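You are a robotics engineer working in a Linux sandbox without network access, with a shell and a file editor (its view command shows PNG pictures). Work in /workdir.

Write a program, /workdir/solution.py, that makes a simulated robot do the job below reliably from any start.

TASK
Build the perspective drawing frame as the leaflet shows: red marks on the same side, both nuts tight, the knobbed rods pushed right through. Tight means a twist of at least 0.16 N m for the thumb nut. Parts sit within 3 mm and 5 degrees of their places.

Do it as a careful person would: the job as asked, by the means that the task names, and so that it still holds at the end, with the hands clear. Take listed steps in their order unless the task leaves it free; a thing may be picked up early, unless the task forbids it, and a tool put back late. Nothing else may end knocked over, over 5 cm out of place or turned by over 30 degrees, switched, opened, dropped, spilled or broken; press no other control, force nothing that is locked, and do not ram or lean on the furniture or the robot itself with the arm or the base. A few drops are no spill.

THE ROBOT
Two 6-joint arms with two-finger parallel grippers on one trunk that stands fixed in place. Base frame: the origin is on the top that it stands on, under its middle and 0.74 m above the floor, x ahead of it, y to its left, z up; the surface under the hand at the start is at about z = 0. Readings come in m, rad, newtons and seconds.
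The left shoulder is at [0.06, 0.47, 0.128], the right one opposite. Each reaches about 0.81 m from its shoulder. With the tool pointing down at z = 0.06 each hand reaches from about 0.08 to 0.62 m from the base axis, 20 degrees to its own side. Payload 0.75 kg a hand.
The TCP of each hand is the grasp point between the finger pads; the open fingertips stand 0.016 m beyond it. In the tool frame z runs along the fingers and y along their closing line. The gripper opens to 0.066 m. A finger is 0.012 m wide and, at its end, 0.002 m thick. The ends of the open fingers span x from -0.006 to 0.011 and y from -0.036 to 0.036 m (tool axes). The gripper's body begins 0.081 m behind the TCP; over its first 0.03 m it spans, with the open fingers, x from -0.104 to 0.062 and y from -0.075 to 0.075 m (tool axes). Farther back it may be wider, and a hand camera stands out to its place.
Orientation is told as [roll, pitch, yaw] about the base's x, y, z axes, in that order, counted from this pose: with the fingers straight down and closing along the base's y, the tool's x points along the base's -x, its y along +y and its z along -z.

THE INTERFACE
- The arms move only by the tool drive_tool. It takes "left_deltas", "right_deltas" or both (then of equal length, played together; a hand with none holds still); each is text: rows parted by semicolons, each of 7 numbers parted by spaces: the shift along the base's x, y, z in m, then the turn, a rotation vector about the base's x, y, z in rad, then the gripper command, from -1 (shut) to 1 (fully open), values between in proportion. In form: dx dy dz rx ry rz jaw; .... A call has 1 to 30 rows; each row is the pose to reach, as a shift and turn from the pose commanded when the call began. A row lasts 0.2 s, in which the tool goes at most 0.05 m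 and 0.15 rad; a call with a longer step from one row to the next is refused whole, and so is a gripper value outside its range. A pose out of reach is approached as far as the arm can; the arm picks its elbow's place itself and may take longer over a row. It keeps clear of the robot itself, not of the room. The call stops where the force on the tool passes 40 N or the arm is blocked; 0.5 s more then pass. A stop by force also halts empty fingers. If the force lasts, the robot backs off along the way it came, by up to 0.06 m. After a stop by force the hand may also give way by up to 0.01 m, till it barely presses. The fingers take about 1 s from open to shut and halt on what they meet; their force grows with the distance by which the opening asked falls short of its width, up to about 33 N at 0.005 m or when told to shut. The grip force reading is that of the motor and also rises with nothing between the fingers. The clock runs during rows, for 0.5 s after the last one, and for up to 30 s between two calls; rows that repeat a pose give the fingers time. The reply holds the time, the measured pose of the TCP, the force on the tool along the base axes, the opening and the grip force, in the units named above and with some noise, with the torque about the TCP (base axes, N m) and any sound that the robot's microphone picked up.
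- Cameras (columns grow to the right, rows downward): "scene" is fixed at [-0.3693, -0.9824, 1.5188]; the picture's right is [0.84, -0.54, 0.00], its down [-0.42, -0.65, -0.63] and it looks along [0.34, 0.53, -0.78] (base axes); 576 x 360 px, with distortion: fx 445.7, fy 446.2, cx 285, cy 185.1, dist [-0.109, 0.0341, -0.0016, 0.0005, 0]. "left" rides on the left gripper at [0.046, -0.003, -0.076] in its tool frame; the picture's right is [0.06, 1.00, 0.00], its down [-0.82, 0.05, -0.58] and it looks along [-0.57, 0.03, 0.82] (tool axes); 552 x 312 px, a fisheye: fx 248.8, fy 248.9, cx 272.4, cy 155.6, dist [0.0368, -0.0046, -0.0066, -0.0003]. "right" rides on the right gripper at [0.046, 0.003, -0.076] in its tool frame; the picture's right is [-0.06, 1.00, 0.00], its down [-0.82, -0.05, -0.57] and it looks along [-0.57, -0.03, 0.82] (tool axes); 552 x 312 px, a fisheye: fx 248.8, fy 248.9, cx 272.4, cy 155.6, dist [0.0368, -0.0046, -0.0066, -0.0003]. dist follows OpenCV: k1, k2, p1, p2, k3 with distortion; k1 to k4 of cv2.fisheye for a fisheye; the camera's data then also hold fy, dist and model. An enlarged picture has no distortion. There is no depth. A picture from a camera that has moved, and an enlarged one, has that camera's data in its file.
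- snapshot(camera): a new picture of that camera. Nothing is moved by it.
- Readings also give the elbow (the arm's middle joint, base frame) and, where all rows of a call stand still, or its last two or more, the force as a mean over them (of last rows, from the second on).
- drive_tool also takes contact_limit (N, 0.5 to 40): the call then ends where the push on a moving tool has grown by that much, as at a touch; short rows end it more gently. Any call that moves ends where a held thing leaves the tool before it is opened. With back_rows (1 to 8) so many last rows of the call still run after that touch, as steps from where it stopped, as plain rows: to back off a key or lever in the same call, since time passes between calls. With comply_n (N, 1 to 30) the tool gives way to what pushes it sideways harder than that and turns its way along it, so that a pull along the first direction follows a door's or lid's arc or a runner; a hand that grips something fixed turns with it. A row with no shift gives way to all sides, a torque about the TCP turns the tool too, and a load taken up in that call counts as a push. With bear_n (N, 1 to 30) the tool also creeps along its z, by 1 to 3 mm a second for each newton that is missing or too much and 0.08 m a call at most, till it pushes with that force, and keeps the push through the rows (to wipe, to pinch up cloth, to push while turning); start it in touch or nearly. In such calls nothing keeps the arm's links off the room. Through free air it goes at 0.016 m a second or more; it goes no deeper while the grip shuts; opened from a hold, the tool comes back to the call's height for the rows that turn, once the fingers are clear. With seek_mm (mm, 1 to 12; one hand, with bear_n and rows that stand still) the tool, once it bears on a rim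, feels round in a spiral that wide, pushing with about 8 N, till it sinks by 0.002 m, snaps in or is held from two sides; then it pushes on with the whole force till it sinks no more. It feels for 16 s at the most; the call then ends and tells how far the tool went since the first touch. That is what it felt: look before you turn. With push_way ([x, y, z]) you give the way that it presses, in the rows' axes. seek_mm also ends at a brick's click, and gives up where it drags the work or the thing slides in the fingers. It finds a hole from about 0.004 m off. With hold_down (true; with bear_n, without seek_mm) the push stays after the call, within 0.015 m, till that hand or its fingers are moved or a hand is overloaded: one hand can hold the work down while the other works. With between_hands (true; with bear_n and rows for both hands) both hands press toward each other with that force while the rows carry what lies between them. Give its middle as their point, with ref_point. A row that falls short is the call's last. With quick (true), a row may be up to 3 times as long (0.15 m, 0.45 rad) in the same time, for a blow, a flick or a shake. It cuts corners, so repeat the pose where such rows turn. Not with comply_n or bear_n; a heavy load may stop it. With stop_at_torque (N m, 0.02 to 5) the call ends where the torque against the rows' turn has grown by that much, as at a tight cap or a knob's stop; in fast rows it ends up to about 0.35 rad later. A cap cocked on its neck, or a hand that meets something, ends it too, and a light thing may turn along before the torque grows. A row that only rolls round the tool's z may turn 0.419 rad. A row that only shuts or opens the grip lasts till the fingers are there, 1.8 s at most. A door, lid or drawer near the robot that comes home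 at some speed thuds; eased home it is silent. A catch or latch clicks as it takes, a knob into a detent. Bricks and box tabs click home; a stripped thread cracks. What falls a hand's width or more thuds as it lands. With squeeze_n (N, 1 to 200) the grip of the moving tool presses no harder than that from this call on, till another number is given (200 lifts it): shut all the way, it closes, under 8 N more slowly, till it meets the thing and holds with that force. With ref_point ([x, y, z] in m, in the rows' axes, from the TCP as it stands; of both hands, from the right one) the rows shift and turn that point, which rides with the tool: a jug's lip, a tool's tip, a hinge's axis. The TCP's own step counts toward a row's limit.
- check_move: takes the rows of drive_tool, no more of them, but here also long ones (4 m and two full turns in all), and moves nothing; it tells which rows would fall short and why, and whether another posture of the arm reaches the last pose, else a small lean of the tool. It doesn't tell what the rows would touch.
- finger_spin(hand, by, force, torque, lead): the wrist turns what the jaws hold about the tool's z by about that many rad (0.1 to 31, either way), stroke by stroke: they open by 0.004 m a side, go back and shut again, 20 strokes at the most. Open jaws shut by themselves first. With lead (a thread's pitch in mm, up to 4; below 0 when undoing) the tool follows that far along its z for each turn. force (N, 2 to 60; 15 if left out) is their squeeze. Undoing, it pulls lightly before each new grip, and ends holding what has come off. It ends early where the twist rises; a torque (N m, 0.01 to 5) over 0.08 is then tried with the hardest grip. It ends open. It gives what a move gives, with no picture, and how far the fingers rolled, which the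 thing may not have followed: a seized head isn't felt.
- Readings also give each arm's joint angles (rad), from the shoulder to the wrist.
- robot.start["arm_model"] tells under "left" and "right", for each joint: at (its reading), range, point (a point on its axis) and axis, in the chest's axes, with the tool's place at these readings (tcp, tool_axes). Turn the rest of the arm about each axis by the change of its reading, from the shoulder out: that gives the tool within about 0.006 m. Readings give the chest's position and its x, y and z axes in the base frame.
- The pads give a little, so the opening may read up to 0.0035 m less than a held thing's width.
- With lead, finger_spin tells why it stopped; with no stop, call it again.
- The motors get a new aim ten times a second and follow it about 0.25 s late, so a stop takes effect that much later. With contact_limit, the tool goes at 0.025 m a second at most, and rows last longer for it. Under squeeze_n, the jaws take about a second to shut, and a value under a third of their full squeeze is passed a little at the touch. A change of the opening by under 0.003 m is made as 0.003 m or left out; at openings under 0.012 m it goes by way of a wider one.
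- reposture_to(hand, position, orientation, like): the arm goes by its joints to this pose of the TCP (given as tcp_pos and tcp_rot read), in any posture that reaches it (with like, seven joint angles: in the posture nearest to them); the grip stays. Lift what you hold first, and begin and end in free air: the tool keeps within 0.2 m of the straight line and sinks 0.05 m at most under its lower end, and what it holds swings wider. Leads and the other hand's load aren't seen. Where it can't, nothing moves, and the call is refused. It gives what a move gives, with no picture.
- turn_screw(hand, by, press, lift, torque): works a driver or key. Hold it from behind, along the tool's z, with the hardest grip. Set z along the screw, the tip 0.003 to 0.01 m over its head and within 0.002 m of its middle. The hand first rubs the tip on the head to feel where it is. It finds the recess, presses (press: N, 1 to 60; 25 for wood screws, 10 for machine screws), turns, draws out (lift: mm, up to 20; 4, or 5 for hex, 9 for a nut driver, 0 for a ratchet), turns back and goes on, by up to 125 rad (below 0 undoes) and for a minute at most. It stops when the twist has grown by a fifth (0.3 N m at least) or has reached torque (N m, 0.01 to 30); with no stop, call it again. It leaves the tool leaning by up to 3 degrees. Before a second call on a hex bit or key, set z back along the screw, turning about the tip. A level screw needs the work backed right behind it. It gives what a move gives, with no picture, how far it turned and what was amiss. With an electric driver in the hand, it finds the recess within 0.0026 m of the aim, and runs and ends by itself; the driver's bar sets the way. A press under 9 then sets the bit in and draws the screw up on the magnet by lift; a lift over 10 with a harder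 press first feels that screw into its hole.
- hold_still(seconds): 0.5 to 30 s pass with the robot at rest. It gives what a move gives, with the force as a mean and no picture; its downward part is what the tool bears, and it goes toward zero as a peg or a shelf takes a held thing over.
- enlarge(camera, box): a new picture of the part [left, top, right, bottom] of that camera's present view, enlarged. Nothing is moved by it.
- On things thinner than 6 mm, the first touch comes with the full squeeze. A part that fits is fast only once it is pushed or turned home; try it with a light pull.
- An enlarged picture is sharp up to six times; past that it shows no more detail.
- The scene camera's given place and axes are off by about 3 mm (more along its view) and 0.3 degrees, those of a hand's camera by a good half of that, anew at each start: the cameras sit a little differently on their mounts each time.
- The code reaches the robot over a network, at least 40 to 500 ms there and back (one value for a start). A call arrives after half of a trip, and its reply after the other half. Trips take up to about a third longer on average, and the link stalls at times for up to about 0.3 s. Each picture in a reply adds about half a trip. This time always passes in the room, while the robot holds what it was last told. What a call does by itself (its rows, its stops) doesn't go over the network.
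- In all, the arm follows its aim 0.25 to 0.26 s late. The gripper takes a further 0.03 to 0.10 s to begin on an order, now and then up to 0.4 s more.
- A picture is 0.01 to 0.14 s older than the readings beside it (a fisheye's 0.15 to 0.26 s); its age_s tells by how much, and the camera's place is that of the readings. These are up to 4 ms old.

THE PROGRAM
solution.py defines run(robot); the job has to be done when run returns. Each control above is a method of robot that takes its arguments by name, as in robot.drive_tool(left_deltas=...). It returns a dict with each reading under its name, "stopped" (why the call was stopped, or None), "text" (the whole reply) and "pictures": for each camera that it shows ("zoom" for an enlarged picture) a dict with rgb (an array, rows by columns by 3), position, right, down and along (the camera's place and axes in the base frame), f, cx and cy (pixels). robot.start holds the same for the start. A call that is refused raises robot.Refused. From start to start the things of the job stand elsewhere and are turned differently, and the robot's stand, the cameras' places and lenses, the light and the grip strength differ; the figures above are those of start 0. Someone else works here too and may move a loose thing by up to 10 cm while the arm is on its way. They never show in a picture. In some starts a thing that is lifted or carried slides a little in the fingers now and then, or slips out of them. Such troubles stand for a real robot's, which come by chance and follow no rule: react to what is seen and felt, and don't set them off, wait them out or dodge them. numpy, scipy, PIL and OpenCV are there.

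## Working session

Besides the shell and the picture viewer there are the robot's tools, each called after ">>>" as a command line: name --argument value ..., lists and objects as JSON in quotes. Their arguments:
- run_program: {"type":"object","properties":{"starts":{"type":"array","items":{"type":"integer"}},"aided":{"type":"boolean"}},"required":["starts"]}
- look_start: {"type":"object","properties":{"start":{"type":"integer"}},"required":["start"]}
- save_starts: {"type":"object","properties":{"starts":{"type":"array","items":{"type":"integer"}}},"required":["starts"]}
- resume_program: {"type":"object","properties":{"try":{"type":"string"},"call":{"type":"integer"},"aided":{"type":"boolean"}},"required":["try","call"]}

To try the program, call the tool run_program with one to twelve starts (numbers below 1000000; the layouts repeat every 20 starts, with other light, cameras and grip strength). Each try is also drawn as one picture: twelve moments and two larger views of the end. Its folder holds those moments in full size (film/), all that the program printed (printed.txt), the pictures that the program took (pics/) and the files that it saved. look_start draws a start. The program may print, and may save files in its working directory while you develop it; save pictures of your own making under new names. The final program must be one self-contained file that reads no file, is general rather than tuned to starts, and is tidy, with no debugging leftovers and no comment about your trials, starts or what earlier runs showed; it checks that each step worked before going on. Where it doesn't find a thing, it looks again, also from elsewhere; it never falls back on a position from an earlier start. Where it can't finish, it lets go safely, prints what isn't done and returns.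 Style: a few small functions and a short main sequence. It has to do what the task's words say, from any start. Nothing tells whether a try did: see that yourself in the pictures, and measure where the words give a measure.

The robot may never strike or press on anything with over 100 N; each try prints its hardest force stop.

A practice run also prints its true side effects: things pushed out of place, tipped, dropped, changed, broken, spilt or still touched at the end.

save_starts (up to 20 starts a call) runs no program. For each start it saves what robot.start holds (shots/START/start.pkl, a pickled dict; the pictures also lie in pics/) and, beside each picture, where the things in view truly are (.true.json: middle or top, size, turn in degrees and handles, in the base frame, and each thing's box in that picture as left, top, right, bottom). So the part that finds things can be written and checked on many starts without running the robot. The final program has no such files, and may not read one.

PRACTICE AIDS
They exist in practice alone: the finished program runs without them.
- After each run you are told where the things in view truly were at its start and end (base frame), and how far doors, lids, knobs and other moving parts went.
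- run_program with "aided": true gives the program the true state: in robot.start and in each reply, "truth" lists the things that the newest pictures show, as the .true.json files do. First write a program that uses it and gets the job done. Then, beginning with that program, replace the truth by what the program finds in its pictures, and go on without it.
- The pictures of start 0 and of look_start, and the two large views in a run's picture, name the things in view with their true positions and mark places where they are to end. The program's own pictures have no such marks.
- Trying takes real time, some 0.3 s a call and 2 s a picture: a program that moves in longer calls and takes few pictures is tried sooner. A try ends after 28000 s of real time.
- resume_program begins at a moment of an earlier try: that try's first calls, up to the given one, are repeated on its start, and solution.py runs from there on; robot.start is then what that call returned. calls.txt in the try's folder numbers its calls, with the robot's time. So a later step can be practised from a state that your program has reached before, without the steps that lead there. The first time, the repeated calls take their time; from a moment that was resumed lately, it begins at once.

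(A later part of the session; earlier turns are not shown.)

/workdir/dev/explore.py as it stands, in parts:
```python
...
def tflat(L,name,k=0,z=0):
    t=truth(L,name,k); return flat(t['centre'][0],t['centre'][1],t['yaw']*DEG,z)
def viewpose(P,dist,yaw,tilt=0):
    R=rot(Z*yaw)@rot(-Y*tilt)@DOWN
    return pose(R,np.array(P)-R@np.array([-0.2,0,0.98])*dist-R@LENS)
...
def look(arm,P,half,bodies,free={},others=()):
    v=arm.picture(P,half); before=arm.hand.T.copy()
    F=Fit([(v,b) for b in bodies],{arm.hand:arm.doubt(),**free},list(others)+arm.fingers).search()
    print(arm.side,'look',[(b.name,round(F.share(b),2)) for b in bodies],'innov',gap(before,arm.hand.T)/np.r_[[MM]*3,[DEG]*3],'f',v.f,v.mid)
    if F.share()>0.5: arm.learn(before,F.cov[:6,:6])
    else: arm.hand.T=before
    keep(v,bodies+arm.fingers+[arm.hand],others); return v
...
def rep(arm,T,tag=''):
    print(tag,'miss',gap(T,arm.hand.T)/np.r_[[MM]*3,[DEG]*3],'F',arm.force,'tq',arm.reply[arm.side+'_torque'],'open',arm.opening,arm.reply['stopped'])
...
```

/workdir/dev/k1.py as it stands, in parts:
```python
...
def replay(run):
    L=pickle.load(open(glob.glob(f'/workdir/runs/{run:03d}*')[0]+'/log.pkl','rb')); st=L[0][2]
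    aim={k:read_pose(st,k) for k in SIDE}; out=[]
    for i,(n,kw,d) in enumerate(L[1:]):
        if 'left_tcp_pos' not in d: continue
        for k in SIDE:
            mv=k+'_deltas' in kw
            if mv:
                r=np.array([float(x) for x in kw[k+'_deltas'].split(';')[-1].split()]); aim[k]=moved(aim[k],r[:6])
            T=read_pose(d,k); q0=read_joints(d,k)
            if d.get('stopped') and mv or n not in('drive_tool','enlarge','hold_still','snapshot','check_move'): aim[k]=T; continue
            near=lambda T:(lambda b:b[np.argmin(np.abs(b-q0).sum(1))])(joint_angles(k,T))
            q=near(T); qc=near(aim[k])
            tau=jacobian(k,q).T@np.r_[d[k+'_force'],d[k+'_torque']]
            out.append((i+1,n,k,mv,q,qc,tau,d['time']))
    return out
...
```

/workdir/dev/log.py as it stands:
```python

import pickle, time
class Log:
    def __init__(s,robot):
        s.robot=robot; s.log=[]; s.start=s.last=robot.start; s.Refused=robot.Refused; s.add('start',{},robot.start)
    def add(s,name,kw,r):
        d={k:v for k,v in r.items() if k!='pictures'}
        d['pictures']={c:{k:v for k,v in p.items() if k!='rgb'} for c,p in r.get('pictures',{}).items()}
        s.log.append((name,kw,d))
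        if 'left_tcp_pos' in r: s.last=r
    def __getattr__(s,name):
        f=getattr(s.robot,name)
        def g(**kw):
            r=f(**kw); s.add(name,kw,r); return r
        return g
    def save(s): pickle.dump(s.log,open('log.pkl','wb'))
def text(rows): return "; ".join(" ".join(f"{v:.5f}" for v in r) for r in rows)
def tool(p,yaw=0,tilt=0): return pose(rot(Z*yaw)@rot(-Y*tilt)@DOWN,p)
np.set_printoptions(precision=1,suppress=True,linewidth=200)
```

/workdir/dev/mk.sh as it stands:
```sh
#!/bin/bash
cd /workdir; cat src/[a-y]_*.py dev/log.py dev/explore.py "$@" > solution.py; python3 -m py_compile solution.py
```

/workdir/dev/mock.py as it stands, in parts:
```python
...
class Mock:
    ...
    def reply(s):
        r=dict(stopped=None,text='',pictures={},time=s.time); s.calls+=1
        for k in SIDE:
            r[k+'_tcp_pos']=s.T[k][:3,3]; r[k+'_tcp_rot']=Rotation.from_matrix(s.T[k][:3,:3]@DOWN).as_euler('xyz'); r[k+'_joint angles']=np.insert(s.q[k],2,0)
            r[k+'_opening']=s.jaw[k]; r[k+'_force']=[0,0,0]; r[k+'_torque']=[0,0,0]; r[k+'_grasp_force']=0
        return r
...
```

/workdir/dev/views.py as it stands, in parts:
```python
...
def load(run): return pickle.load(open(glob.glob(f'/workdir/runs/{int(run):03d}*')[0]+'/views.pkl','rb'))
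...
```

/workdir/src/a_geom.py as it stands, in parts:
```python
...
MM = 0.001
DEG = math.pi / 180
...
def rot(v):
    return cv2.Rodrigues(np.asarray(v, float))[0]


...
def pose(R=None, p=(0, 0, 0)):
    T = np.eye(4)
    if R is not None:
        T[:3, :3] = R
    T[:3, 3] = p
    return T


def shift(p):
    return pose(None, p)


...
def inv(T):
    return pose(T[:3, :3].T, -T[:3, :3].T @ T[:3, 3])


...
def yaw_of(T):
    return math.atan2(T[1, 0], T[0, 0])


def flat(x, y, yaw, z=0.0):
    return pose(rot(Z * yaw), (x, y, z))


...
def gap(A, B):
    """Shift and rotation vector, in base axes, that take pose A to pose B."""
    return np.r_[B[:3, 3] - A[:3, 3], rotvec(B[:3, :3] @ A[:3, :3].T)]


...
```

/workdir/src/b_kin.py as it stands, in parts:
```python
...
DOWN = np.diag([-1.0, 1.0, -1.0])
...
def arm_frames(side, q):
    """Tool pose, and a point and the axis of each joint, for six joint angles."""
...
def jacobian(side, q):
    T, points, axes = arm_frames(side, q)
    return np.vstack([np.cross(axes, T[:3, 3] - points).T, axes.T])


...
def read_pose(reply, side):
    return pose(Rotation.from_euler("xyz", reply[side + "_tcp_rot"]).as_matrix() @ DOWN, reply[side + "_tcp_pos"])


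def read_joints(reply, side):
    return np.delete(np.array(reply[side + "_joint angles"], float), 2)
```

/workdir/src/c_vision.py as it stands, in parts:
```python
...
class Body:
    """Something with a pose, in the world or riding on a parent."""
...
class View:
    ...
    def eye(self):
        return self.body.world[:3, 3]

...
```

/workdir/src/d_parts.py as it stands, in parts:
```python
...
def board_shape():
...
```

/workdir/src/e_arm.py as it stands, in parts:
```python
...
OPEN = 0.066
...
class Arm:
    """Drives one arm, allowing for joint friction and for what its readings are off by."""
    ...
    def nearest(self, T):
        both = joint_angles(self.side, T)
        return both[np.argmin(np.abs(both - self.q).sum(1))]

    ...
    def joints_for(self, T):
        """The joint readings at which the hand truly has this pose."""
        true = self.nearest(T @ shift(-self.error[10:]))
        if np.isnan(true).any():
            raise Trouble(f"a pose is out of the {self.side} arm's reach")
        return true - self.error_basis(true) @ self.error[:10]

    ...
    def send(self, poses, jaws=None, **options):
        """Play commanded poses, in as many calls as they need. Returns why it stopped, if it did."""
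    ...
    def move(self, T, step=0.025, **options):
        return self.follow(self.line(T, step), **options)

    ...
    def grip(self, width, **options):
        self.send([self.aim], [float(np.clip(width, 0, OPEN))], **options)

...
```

```bash
cd /workdir && cat > dev/x4.py <<'EOF'
def fuse(d,k):
    q=read_joints(d,k); W=np.r_[[1/0.12]*3,[1/1.3]*3]; J=jacobian(k,q)*W[:,None]
    return q+np.linalg.solve(J.T@J+np.eye(6)/0.5**2,J.T@(W*gap(arm_frames(k,q)[0],read_pose(d,k))))
def main(L):
    a,b=Arm(L,'left'),Arm(L,'right'); rng=np.random.default_rng(0); out=[]
    b.move(tool([0.25,-0.3,0.28],0.7))
    a.move(tool([0.28,0.09,0.17],-0.5)); q0=a.q.copy()
    fk=lambda q:arm_frames('left',q)[0]
    for size,rows in ((0.02,1),(0.02,3),(0.02,7),(0.035,1),(0.035,3),(0.035,7),(0.06,3)):
        for sgn in (1,-1):
            E=[]
            for k in range(5):
                q=q0+rng.normal(size=6)*0.003; s=np.array([1,1,1,1,-1,1])*sgn*size*np.array([1,1.5,1,1,1,1])
                a.send([fk(q-s)]*2+[fk(q-s*(1-(i+1)/rows)) for i in range(rows)]+[fk(q)])
                E.append(q-fuse(a.reply,'left'))
            a.send([a.aim]*8); late=q-fuse(a.reply,'left')
            E=np.array(E)*1e3; print(size,rows,sgn,'mean',E.mean(0),'sd',E.std(0,ddof=1),'creep',late*1e3-E[-1])
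    board=Body('board',board_shape(),tflat(L,'weighted base board'))
    P=board.T[:3,3]+Z*0.03; a.move(viewpose(P,0.33,-0.9,0.2)); look(a,P,0.55,[board])
    G=pose(rot(Z*0)@DOWN,(-0.1,0.07,0.044)); T=board.T@G
    a.jaw=OPEN; a.move(shift(Z*0.08)@T); look(a,T[:3,3],0.55,[board]); a.move(shift(Z*0.03)@T); look(a,T[:3,3],0.55,[board]); a.move(T,step=0.01); rep(a,T); a.grip(0); rep(a,T)
    q0=a.nearest(a.aim); D=[]
    for k in range(24):
        dq=rng.normal(size=6)*np.array([25,25,25,40,35,25])*MM
        a.send([fk(q0+dq)]*4); q=fuse(a.reply,'left'); D.append(np.r_[q0+dq-q,jacobian('left',q).T@np.r_[a.force,a.reply['left_torque']],q])
        if a.reply['stopped']: print('stopped',a.reply['stopped']); break
    D=np.array(D); K=[]
    for j in range(6):
        c=np.polyfit(D[:,j],D[:,6+j],1); K.append(-c[0]); print(j,c,np.std(D[:,6+j]-np.polyval(c,D[:,j]))*100,D[:,j].std()*1e3,D[:,12+j].std()*1e3)
    np.save('D.npy',D); K=np.abs(K)
    a.send([fk(q0)]*3); H=a.hand.T.copy(); B=board.T.copy(); G=inv(B)@H
    F=np.array([0,1.0,0]); r=G[:3,3]; w=(r[0]*F[1]-r[1]*F[0])/0.125**2
    for i in range(1,10):
        B=B@flat(F[0]*0.01,F[1]*0.01,w*0.01); T=B@G; q=a.joints_for(T); wr=np.r_[B[:3,:3]@F*13+Z*3,0,0,0]
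        a.send([fk(q+jacobian('left',q).T@wr/K-a.sag)]*2); print(i,round(yaw_of(B)/DEG,1),B[:2,3]*1e3,end=' '); rep(a,T)
        if a.reply['stopped']: break
    a.send([fk(a.q-a.sag)]*2); a.grip(OPEN); a.move(shift(Z*0.15)@a.hand.T)
EOF
dev/mk.sh dev/x4.py && python3 dev/mock.py 0 2>&1 | grep -i "mock\|error\|trace" | tail
```

```text
Traceback (most recent call last):
  File "/workdir/dev/mock.py", line 35, in <module>
    import os; os.chdir('/tmp'); G={}; exec(compile(open('/workdir/solution.py').read(),'/workdir/solution.py','exec'),G); m=Mock(int(sys.argv[1])); G['run'](m); print(m.time,m.calls,m.shots)
numpy.linalg.LinAlgError: SVD did not converge
```

>>> run_program --starts '[0]' --aided true

```text
start 0: the program ran to its end; ended at 219 s after 117 calls; force stops 1, the hardest at 44 N; side effects: none; picture: runs/010_start0/film.png
truly, at the start (base frame, m): weighted base board middle [0.271, -0.028, 0.019], turned 1.0 degrees; drilled upright middle [0.37, 0.285, 0.09], turned -91.0 degrees; drilled upright middle [0.369, 0.22, 0.09], turned -91.0 degrees; plain grid rod middle [0.298, 0.289, 0.085], turned -91.0 degrees; plain grid rod middle [0.297, 0.244, 0.085], turned -91.0 degrees; plain grid rod middle [0.296, 0.199, 0.085], turned -91.0 degrees; sight post middle [0.213, 0.323, 0.031], turned -69.0 degrees; peep sight middle [0.297, 0.151, 0.043], turned -91.0 degrees; knobbed grid rod middle [0.34, -0.387, 0.02], turned 170.0 degrees; knobbed grid rod middle [0.389, -0.395, 0.02], turned 170.0 degrees; head rail middle [0.145, -0.246, 0.008], turned 132.0 degrees; thumb nut middle [0.443, -0.135, 0.009], turned 166.0 degrees; thumb nut middle [0.472, -0.278, 0.009], turned -139.0 degrees; drilled stand middle [0.334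, 0.215, 0.015], turned -91.0 degrees; notched rest middle [0.365, -0.388, 0.012], turned -99.0 degrees; leaflet middle [0.622, -0.15, 0.133], turned -95.0 degrees
truly, at the end (base frame, m): weighted base board middle [0.282, 0.048, 0.019], turned -33.0 degrees; drilled upright middle [0.394, 0.325, 0.09], turned -90.0 degrees; drilled upright middle [0.394, 0.26, 0.09], turned -90.0 degrees; plain grid rod middle [0.321, 0.326, 0.085], turned -90.0 degrees; plain grid rod middle [0.321, 0.281, 0.085], turned -90.0 degrees; plain grid rod middle [0.321, 0.236, 0.085], turned -90.0 degrees; sight post middle [0.213, 0.323, 0.031], turned -69.0 degrees; peep sight middle [0.324, 0.189, 0.043], turned -90.0 degrees; knobbed grid rod middle [0.34, -0.387, 0.02], turned 170.0 degrees; knobbed grid rod middle [0.389, -0.395, 0.02], turned 170.0 degrees; head rail middle [0.145, -0.246, 0.008], turned 132.0 degrees; thumb nut middle [0.443, -0.135, 0.009], turned 166.0 degrees; thumb nut middle [0.472, -0.278, 0.009], turned -139.0 degrees; drilled stand middle [0.36, 0.255, 0.015], turned -90.0 degrees; notched rest middle [0.365, -0.388, 0.012], turned -99.0 degrees; leaflet middle [0.622, -0.15, 0.133], turned -95.0 degrees
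] sd [0.8 1.7 3.1 0.5 3.4 1.2] creep [ 0.7  0.6  2.   0.5 -2.1  0.1]
0.06 3 1 mean [ 6.7 15.7  1.2 -5.7 -4.3  9.5] sd [2.3 3.7 7.7 2.3 6.6 3. ] creep [-0.3 -0.1 -1.6 -0.3  1.4 -0. ]
0.06 3 -1 mean [  0.8  -8.1 -14.4 -10.9   0.2  -0.4] sd [2.5 2.  3.4 1.2 2.9 2.4] creep [-0.   1.1  1.1  0.  -0.1  0.3]
left look [('board', np.float64(0.99))] innov [-3.2 -6.4  1.4 -2.1 -0.6  0.3] f 392.6 [271.8 466.9]
left look [('board', np.float64(1.0))] innov [-0.8  0.2 -0.9  0.2  0.1 -0. ] f 392.6 [281.9 432.9]
left look [('board', np.float64(1.0))] innov [-0.2  0.2 -0.1  0.  -0.   0. ] f 392.2 [292.1 368.9]
 miss [-2.8  0.8 -3.   0.2  0.1  0.2] F [-0.3 -1.9  2.3] tq [0.08, -0.02, 0.04] open 0.0659 None
 miss [-2.8  1.  -3.2  0.1  0.3  0.2] F [-0.8  0.   3.5] tq [-0.16, -0.15, 0.12] open 0.0598 None
stopped stopped in row 4 (left hand): the force on the tool passed its limit at 44 N (the readings are from after the stop); the commanded pose is now the measured one
0 [-82.5  -0.4] 34.969137828458756 19.970338747976246 7.577734461078274
1 [-205.1    3.3] 279.76302749120475 19.860722587612138 7.523070944645678
2 [-236.5   -4.9] 118.79610809568715 19.788858639339544 14.562639512088426
3 [-53.8   0.5] 15.41215955603829 16.746761195466835 15.482690492218827
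4 [-67.8   0.1] 223.73711103514034 37.099020720627045 26.405961373627708
5 [-23.3  -0.3] 20.03855303416269 16.709388472192362 27.852650329141667
1 -2.7 [270.8 -18. ]  miss [-0.5 -0.8  0.2  0.3  0.2  0.2] F [ -0.6 -16.   -0.4] tq [-0.29, -0.1, 0.1] open 0.0602 None
2 -6.4 [271.3  -8. ]  miss [-1.4 -1.2  0.2  0.5  0.3 -0. ] F [ -0.1 -15.9   0.1] tq [-0.15, -0.16, 0.05] open 0.0602 None
3 -10.0 [272.4   1.9]  miss [-2.4 -1.5  0.2  0.5  0.3 -0.1] F [ -0.2 -16.2   0. ] tq [-0.13, -0.13, 0.01] open 0.0602 None
4 -13.7 [274.1  11.8]  miss [-2.4 -0.9  0.2  0.7  0.5 -0.6] F [ -2.1 -14.6  -0.4] tq [-0.14, 0.0, -0.07] open 0.0602 None
5 -17.4 [276.5  21.5]  miss [-2.7 -1.4  0.   0.6  0.7 -0.7] F [ -2.9 -17.4  -0.5] tq [0.21, -0.19, -0.05] open 0.0602 None
6 -21.1 [279.5  31. ]  miss [-3.7 -1.7  0.1  0.5  0.5 -0.8] F [ -2.3 -16.6  -0.2] tq [0.31, -0.06, -0.11] open 0.0602 None
7 -24.8 [283.1  40.4]  miss [-4.9 -2.5 -0.4  0.2  0.5 -1.1] F [ -3.9 -16.2   0.9] tq [0.11, -0.1, -0.08] open 0.0602 None
8 -28.5 [287.3  49.4]  miss [-5.  -2.1 -0.3  0.4  0.8 -1.4] F [ -5.5 -14.7  -4.3] tq [0.02, -0.2, -0.32] open 0.0602 None
9 -32.1 [292.1  58.2]  miss [-5.  -2.7 -0.2  0.4  0.9 -1.6] F [ -6.4 -15.8  -1.4] tq [0.3, -0.18, -0.23] open 0.0602 None
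```

```bash
cd /workdir && head -14 runs/010_start0/printed.txt | sed 's/  */ /g'; python3 -c "
import numpy as np
np.set_printoptions(precision=1,suppress=True,linewidth=200)
D=np.load('runs/010_start0/D.npy'); print(np.c_[D[:,:6]*1e3,D[:,6:12]])"
```

```text
0.02 1 1 mean [ 9.1 10.7 3.6 -7.4 -4.5 10.8] sd [2.3 2. 2. 1.6 1.2 3. ] creep [-0.3 -0.5 -0.7 -0.2 -0.2 -0. ]
0.02 1 -1 mean [ -2.6 -16.3 -5.2 -9. -4.3 -1.4] sd [2.3 3.1 5.6 1.6 3.5 1.5] creep [0.3 1. 0.8 0.2 0.2 2.2]
0.02 3 1 mean [ 8.6 11.7 -1.3 -7.1 -1.1 8.8] sd [1.6 3.5 3.4 1.8 3.1 3. ] creep [-0.4 0.2 -1.4 0.1 0.2 -0.1]
0.02 3 -1 mean [ -0.1 -10.2 -12.6 -10.9 0.2 0.2] sd [1.8 1.6 2.3 2.8 1.8 1.5] creep [ 0.4 0.8 1.8 1.5 -1.9 0.9]
0.02 7 1 mean [ 9.1 12.9 0.7 -6.3 -2.5 9.9] sd [1.2 3.1 3.8 0.9 4.5 2.5] creep [-0.3 0.2 -2.1 0.1 1.6 -1.8]
0.02 7 -1 mean [ -1.4 -9.9 -13.1 -11. -0.3 -0.3] sd [1.6 2.4 2.4 2.5 1.3 4.3] creep [ 1.1 0.7 1.2 -0.4 0.1 0.1]
0.035 1 1 mean [ 6. 17.3 -5.4 -7.3 -1.5 9.1] sd [1.4 5.1 8.1 2.8 5.3 2.4] creep [-0. 0.1 -2. -0.1 1.7 -0. ]
0.035 1 -1 mean [ 2.7 -10.7 -9.3 -12.3 -3. 1.2] sd [3. 0.9 2.9 2.3 5. 2.7] creep [ 0.4 1.2 1.3 0.5 -0. 0. ]
0.035 3 1 mean [ 7.3 14.1 0.8 -6. -3.9 9.5] sd [3. 2.9 4. 2.3 2.5 4.7] creep [-0.4 -1. -0.6 -0.2 -0. -0. ]
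0.035 3 -1 mean [ -0.9 -11.8 -10.1 -11.7 -3.1 1.4] sd [2. 3.1 4.8 0.8 3.7 2.2] creep [0.2 0.8 0.9 0.1 0.3 0. ]
0.035 7 1 mean [ 8.3 12.8 -1.3 -7.1 -0.4 7.5] sd [1.8 1.9 1.2 1.2 1.4 1.1] creep [-0.6 0.2 -3. -0.2 0.8 -0.1]
0.035 7 -1 mean [ -0.9 -10.9 -10.5 -10.6 -3. 3. ] sd [0.8 1.7 3.1 0.5 3.4 1.2] creep [ 0.7 0.6 2. 0.5 -2.1 0.1]
0.06 3 1 mean [ 6.7 15.7 1.2 -5.7 -4.3 9.5] sd [2.3 3.7 7.7 2.3 6.6 3. ] creep [-0.3 -0.1 -1.6 -0.3 1.4 -0. ]
0.06 3 -1 mean [ 0.8 -8.1 -14.4 -10.9 0.2 -0.4] sd [2.5 2. 3.4 1.2 2.9 2.4] creep [-0. 1.1 1.1 0. -0.1 0.3]
[[-40.9  49.5  20.4  -7.2  54.8  -3.6   2.9  -6.8  -9.5   1.1  -4.8  -0.3]
 [-32.2  17.   11.7 -11.8  37.3   2.5   2.6  -2.9  -7.1   1.2  -4.3  -0.2]
 [ 22.3  38.8 -29.9  39.7 -46.1   9.7  -2.1  -5.9   3.4  -1.5   5.4  -0.7]
 [ -0.   10.4  -5.9  31.8  32.5  20.7  -0.4   1.1  -3.1  -1.2  -2.6  -0.9]
 [ 20.3  43.2 -13.4  15.8  -8.5 -22.6  -1.9  -6.9  -0.6  -0.5   1.9   0.3]
 [  2.1  38.8 -10.2   7.6   3.5 -18.9  -0.4  -6.5  -4.4   0.1   0.1   0.2]
 [-13.2  55.4 -31.3   7.2 -31.5 -13.5   0.1  -8.3   2.2   0.    5.1   0.1]
 [-20.7  56.   -3.5  -0.9 -12.5  21.8   1.7 -10.7  -4.4   0.4   1.4  -0.8]
 [-24.4  -4.5 -47.3 -13.5 -11.7  -9.2   2.    6.7   7.4   1.3   2.6   0.2]
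 [ -9.9  52.  -28.7   5.3 -71.4 -28.5  -0.2  -0.1  -0.5  -0.1  -0.3  -0.1]]
```

```bash
cd /workdir && cat > dev/k3.py <<'EOF'
from k1 import *
import pickle
np.set_printoptions(precision=1)
def fuse(d,k):
    q=read_joints(d,k); W=np.r_[[1/0.12]*3,[1/1.3]*3]; J=jacobian(k,q)*W[:,None]
    return q+np.linalg.solve(J.T@J+np.eye(6)/0.5**2,J.T@(W*gap(arm_frames(k,q)[0],read_pose(d,k))))
L=pickle.load(open(glob.glob(f'/workdir/runs/010*')[0]+'/log.pkl','rb'))
O=[o for o in replay(10) if o[2]=='left' and o[3]][1:85]
q=np.array([fuse(L[o[0]][2],'left') for o in O]).reshape(14,6,6)[:,:5]*1e3; c=np.array([o[5] for o in O]).reshape(14,6,6)[:,:5]*1e3
dq=(q-q.mean(1,keepdims=True)).reshape(-1,6); dc=(c-c.mean(1,keepdims=True)).reshape(-1,6)
np.set_printoptions(precision=2)
A=np.linalg.lstsq(dc,dq,rcond=None)[0]; print(A.T, (dq-dc@A).std(0))
print(np.corrcoef((dq-dc).T))
J=jacobian('left',q[0,0]/1e3); print('tcp sd',((dq-dc)@J.T).std(0))
for g in (4,10): print(np.c_[c[g]-c.mean((0,1)),q[g]-c.mean((0,1))].round(1))
print(L[O[25][0]][1])
EOF
python3 dev/k3.py | sed 's/  */ /g'
```

```text
[[ 0.96 0.04 -0.09 0.11 -0.04 -0. ]
 [-0.07 0.78 -0. 0.03 0.08 0.02]
 [ 0.13 0.57 1.04 0.06 -0.14 -0.1 ]
 [ 0.01 0.06 0.18 1.03 -0. 0.02]
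 [-0.02 -0.26 -0.03 0.02 1.09 0.16]
 [-0.1 0.04 -0.05 0.19 0.16 0.96]] [1.79 2.45 3.57 1.65 3.16 2.32]
[[ 1. -0.01 -0.08 -0.48 0.13 0.68]
 [-0.01 1. -0.84 0.1 0.69 0.07]
 [-0.08 -0.84 1. 0.03 -0.88 -0.2 ]
 [-0.48 0.1 0.03 1. 0.04 -0.35]
 [ 0.13 0.69 -0.88 0.04 1. 0.24]
 [ 0.68 0.07 -0.2 -0.35 0.24 1. ]]
tcp sd [0.69 0.56 0.65 1.88 2.03 1.82]
[[ 2.1 1.8 0.7 -3.7 0.4 -2.5 -5.9 -8.3 -4.7 1.3 8.2 -11.9]
 [ -4.5 0. -1.3 -2.5 -2.3 0.6 -12.9 -15.8 1.1 4.4 -3.5 -9. ]
 [ 0.8 3.2 0.4 3.7 5. 3.2 -7.4 -6.6 -2.7 9.7 11.6 -3.7]
 [ -7.3 2.9 1.5 1.9 1.9 0.9 -18.1 -9.7 0.3 9.2 3.5 -8.8]
 [ 0.7 -1.8 -5.2 0.3 -1.6 3. -9.1 -18.2 -1.6 6.7 -3.8 -10.9]]
[[ 3.3 1.1 2.2 -10.7 1.6 -0.4 -7. -11.3 2.5 -3.6 3.4 -9. ]
 [ -0.7 -2.7 0.7 1.9 0. -1.7 -7.5 -13. 0.4 9.4 1.2 -9. ]
 [ 3.4 -4.1 3.6 1.2 -1.6 -1.2 -3.8 -16.2 5.1 9.7 -0. -9. ]
 [ -3.1 1.3 1.5 -1. -2.5 0.6 -9.7 -14.2 4. 4.3 -4. -5.1]
 [ 2.6 -1.1 1.7 -0.5 1.1 -1.2 -7.5 -14.4 4. 6.4 0.3 -8.9]]
{'left_deltas': '0.01310 0.00813 0.02055 -0.02128 -0.03491 0.00851 1.00000; 0.01310 0.00813 0.02055 -0.02128 -0.03491 0.00851 1.00000; 0.01167 0.00699 0.01780 -0.01920 -0.03020 0.00861 1.00000; 0.01022 0.00587 0.01505 -0.01709 -0.02550 0.00875 1.00000; 0.00875 0.00476 0.01231 -0.01496 -0.02082 0.00892 1.00000; 0.00728 0.00368 0.00957 -0.01280 -0.01615 0.00911 1.00000; 0.00579 0.00262 0.00682 -0.01060 -0.01149 0.00933 1.00000; 0.00428 0.00158 0.00408 -0.00839 -0.00685 0.00958 1.00000; 0.00277 0.00056 0.00135 -0.00614 -0.00222 0.00986 1.00000; 0.00277 0.00056 0.00135 -0.00614 -0.00222 0.00986 1.00000'}
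```

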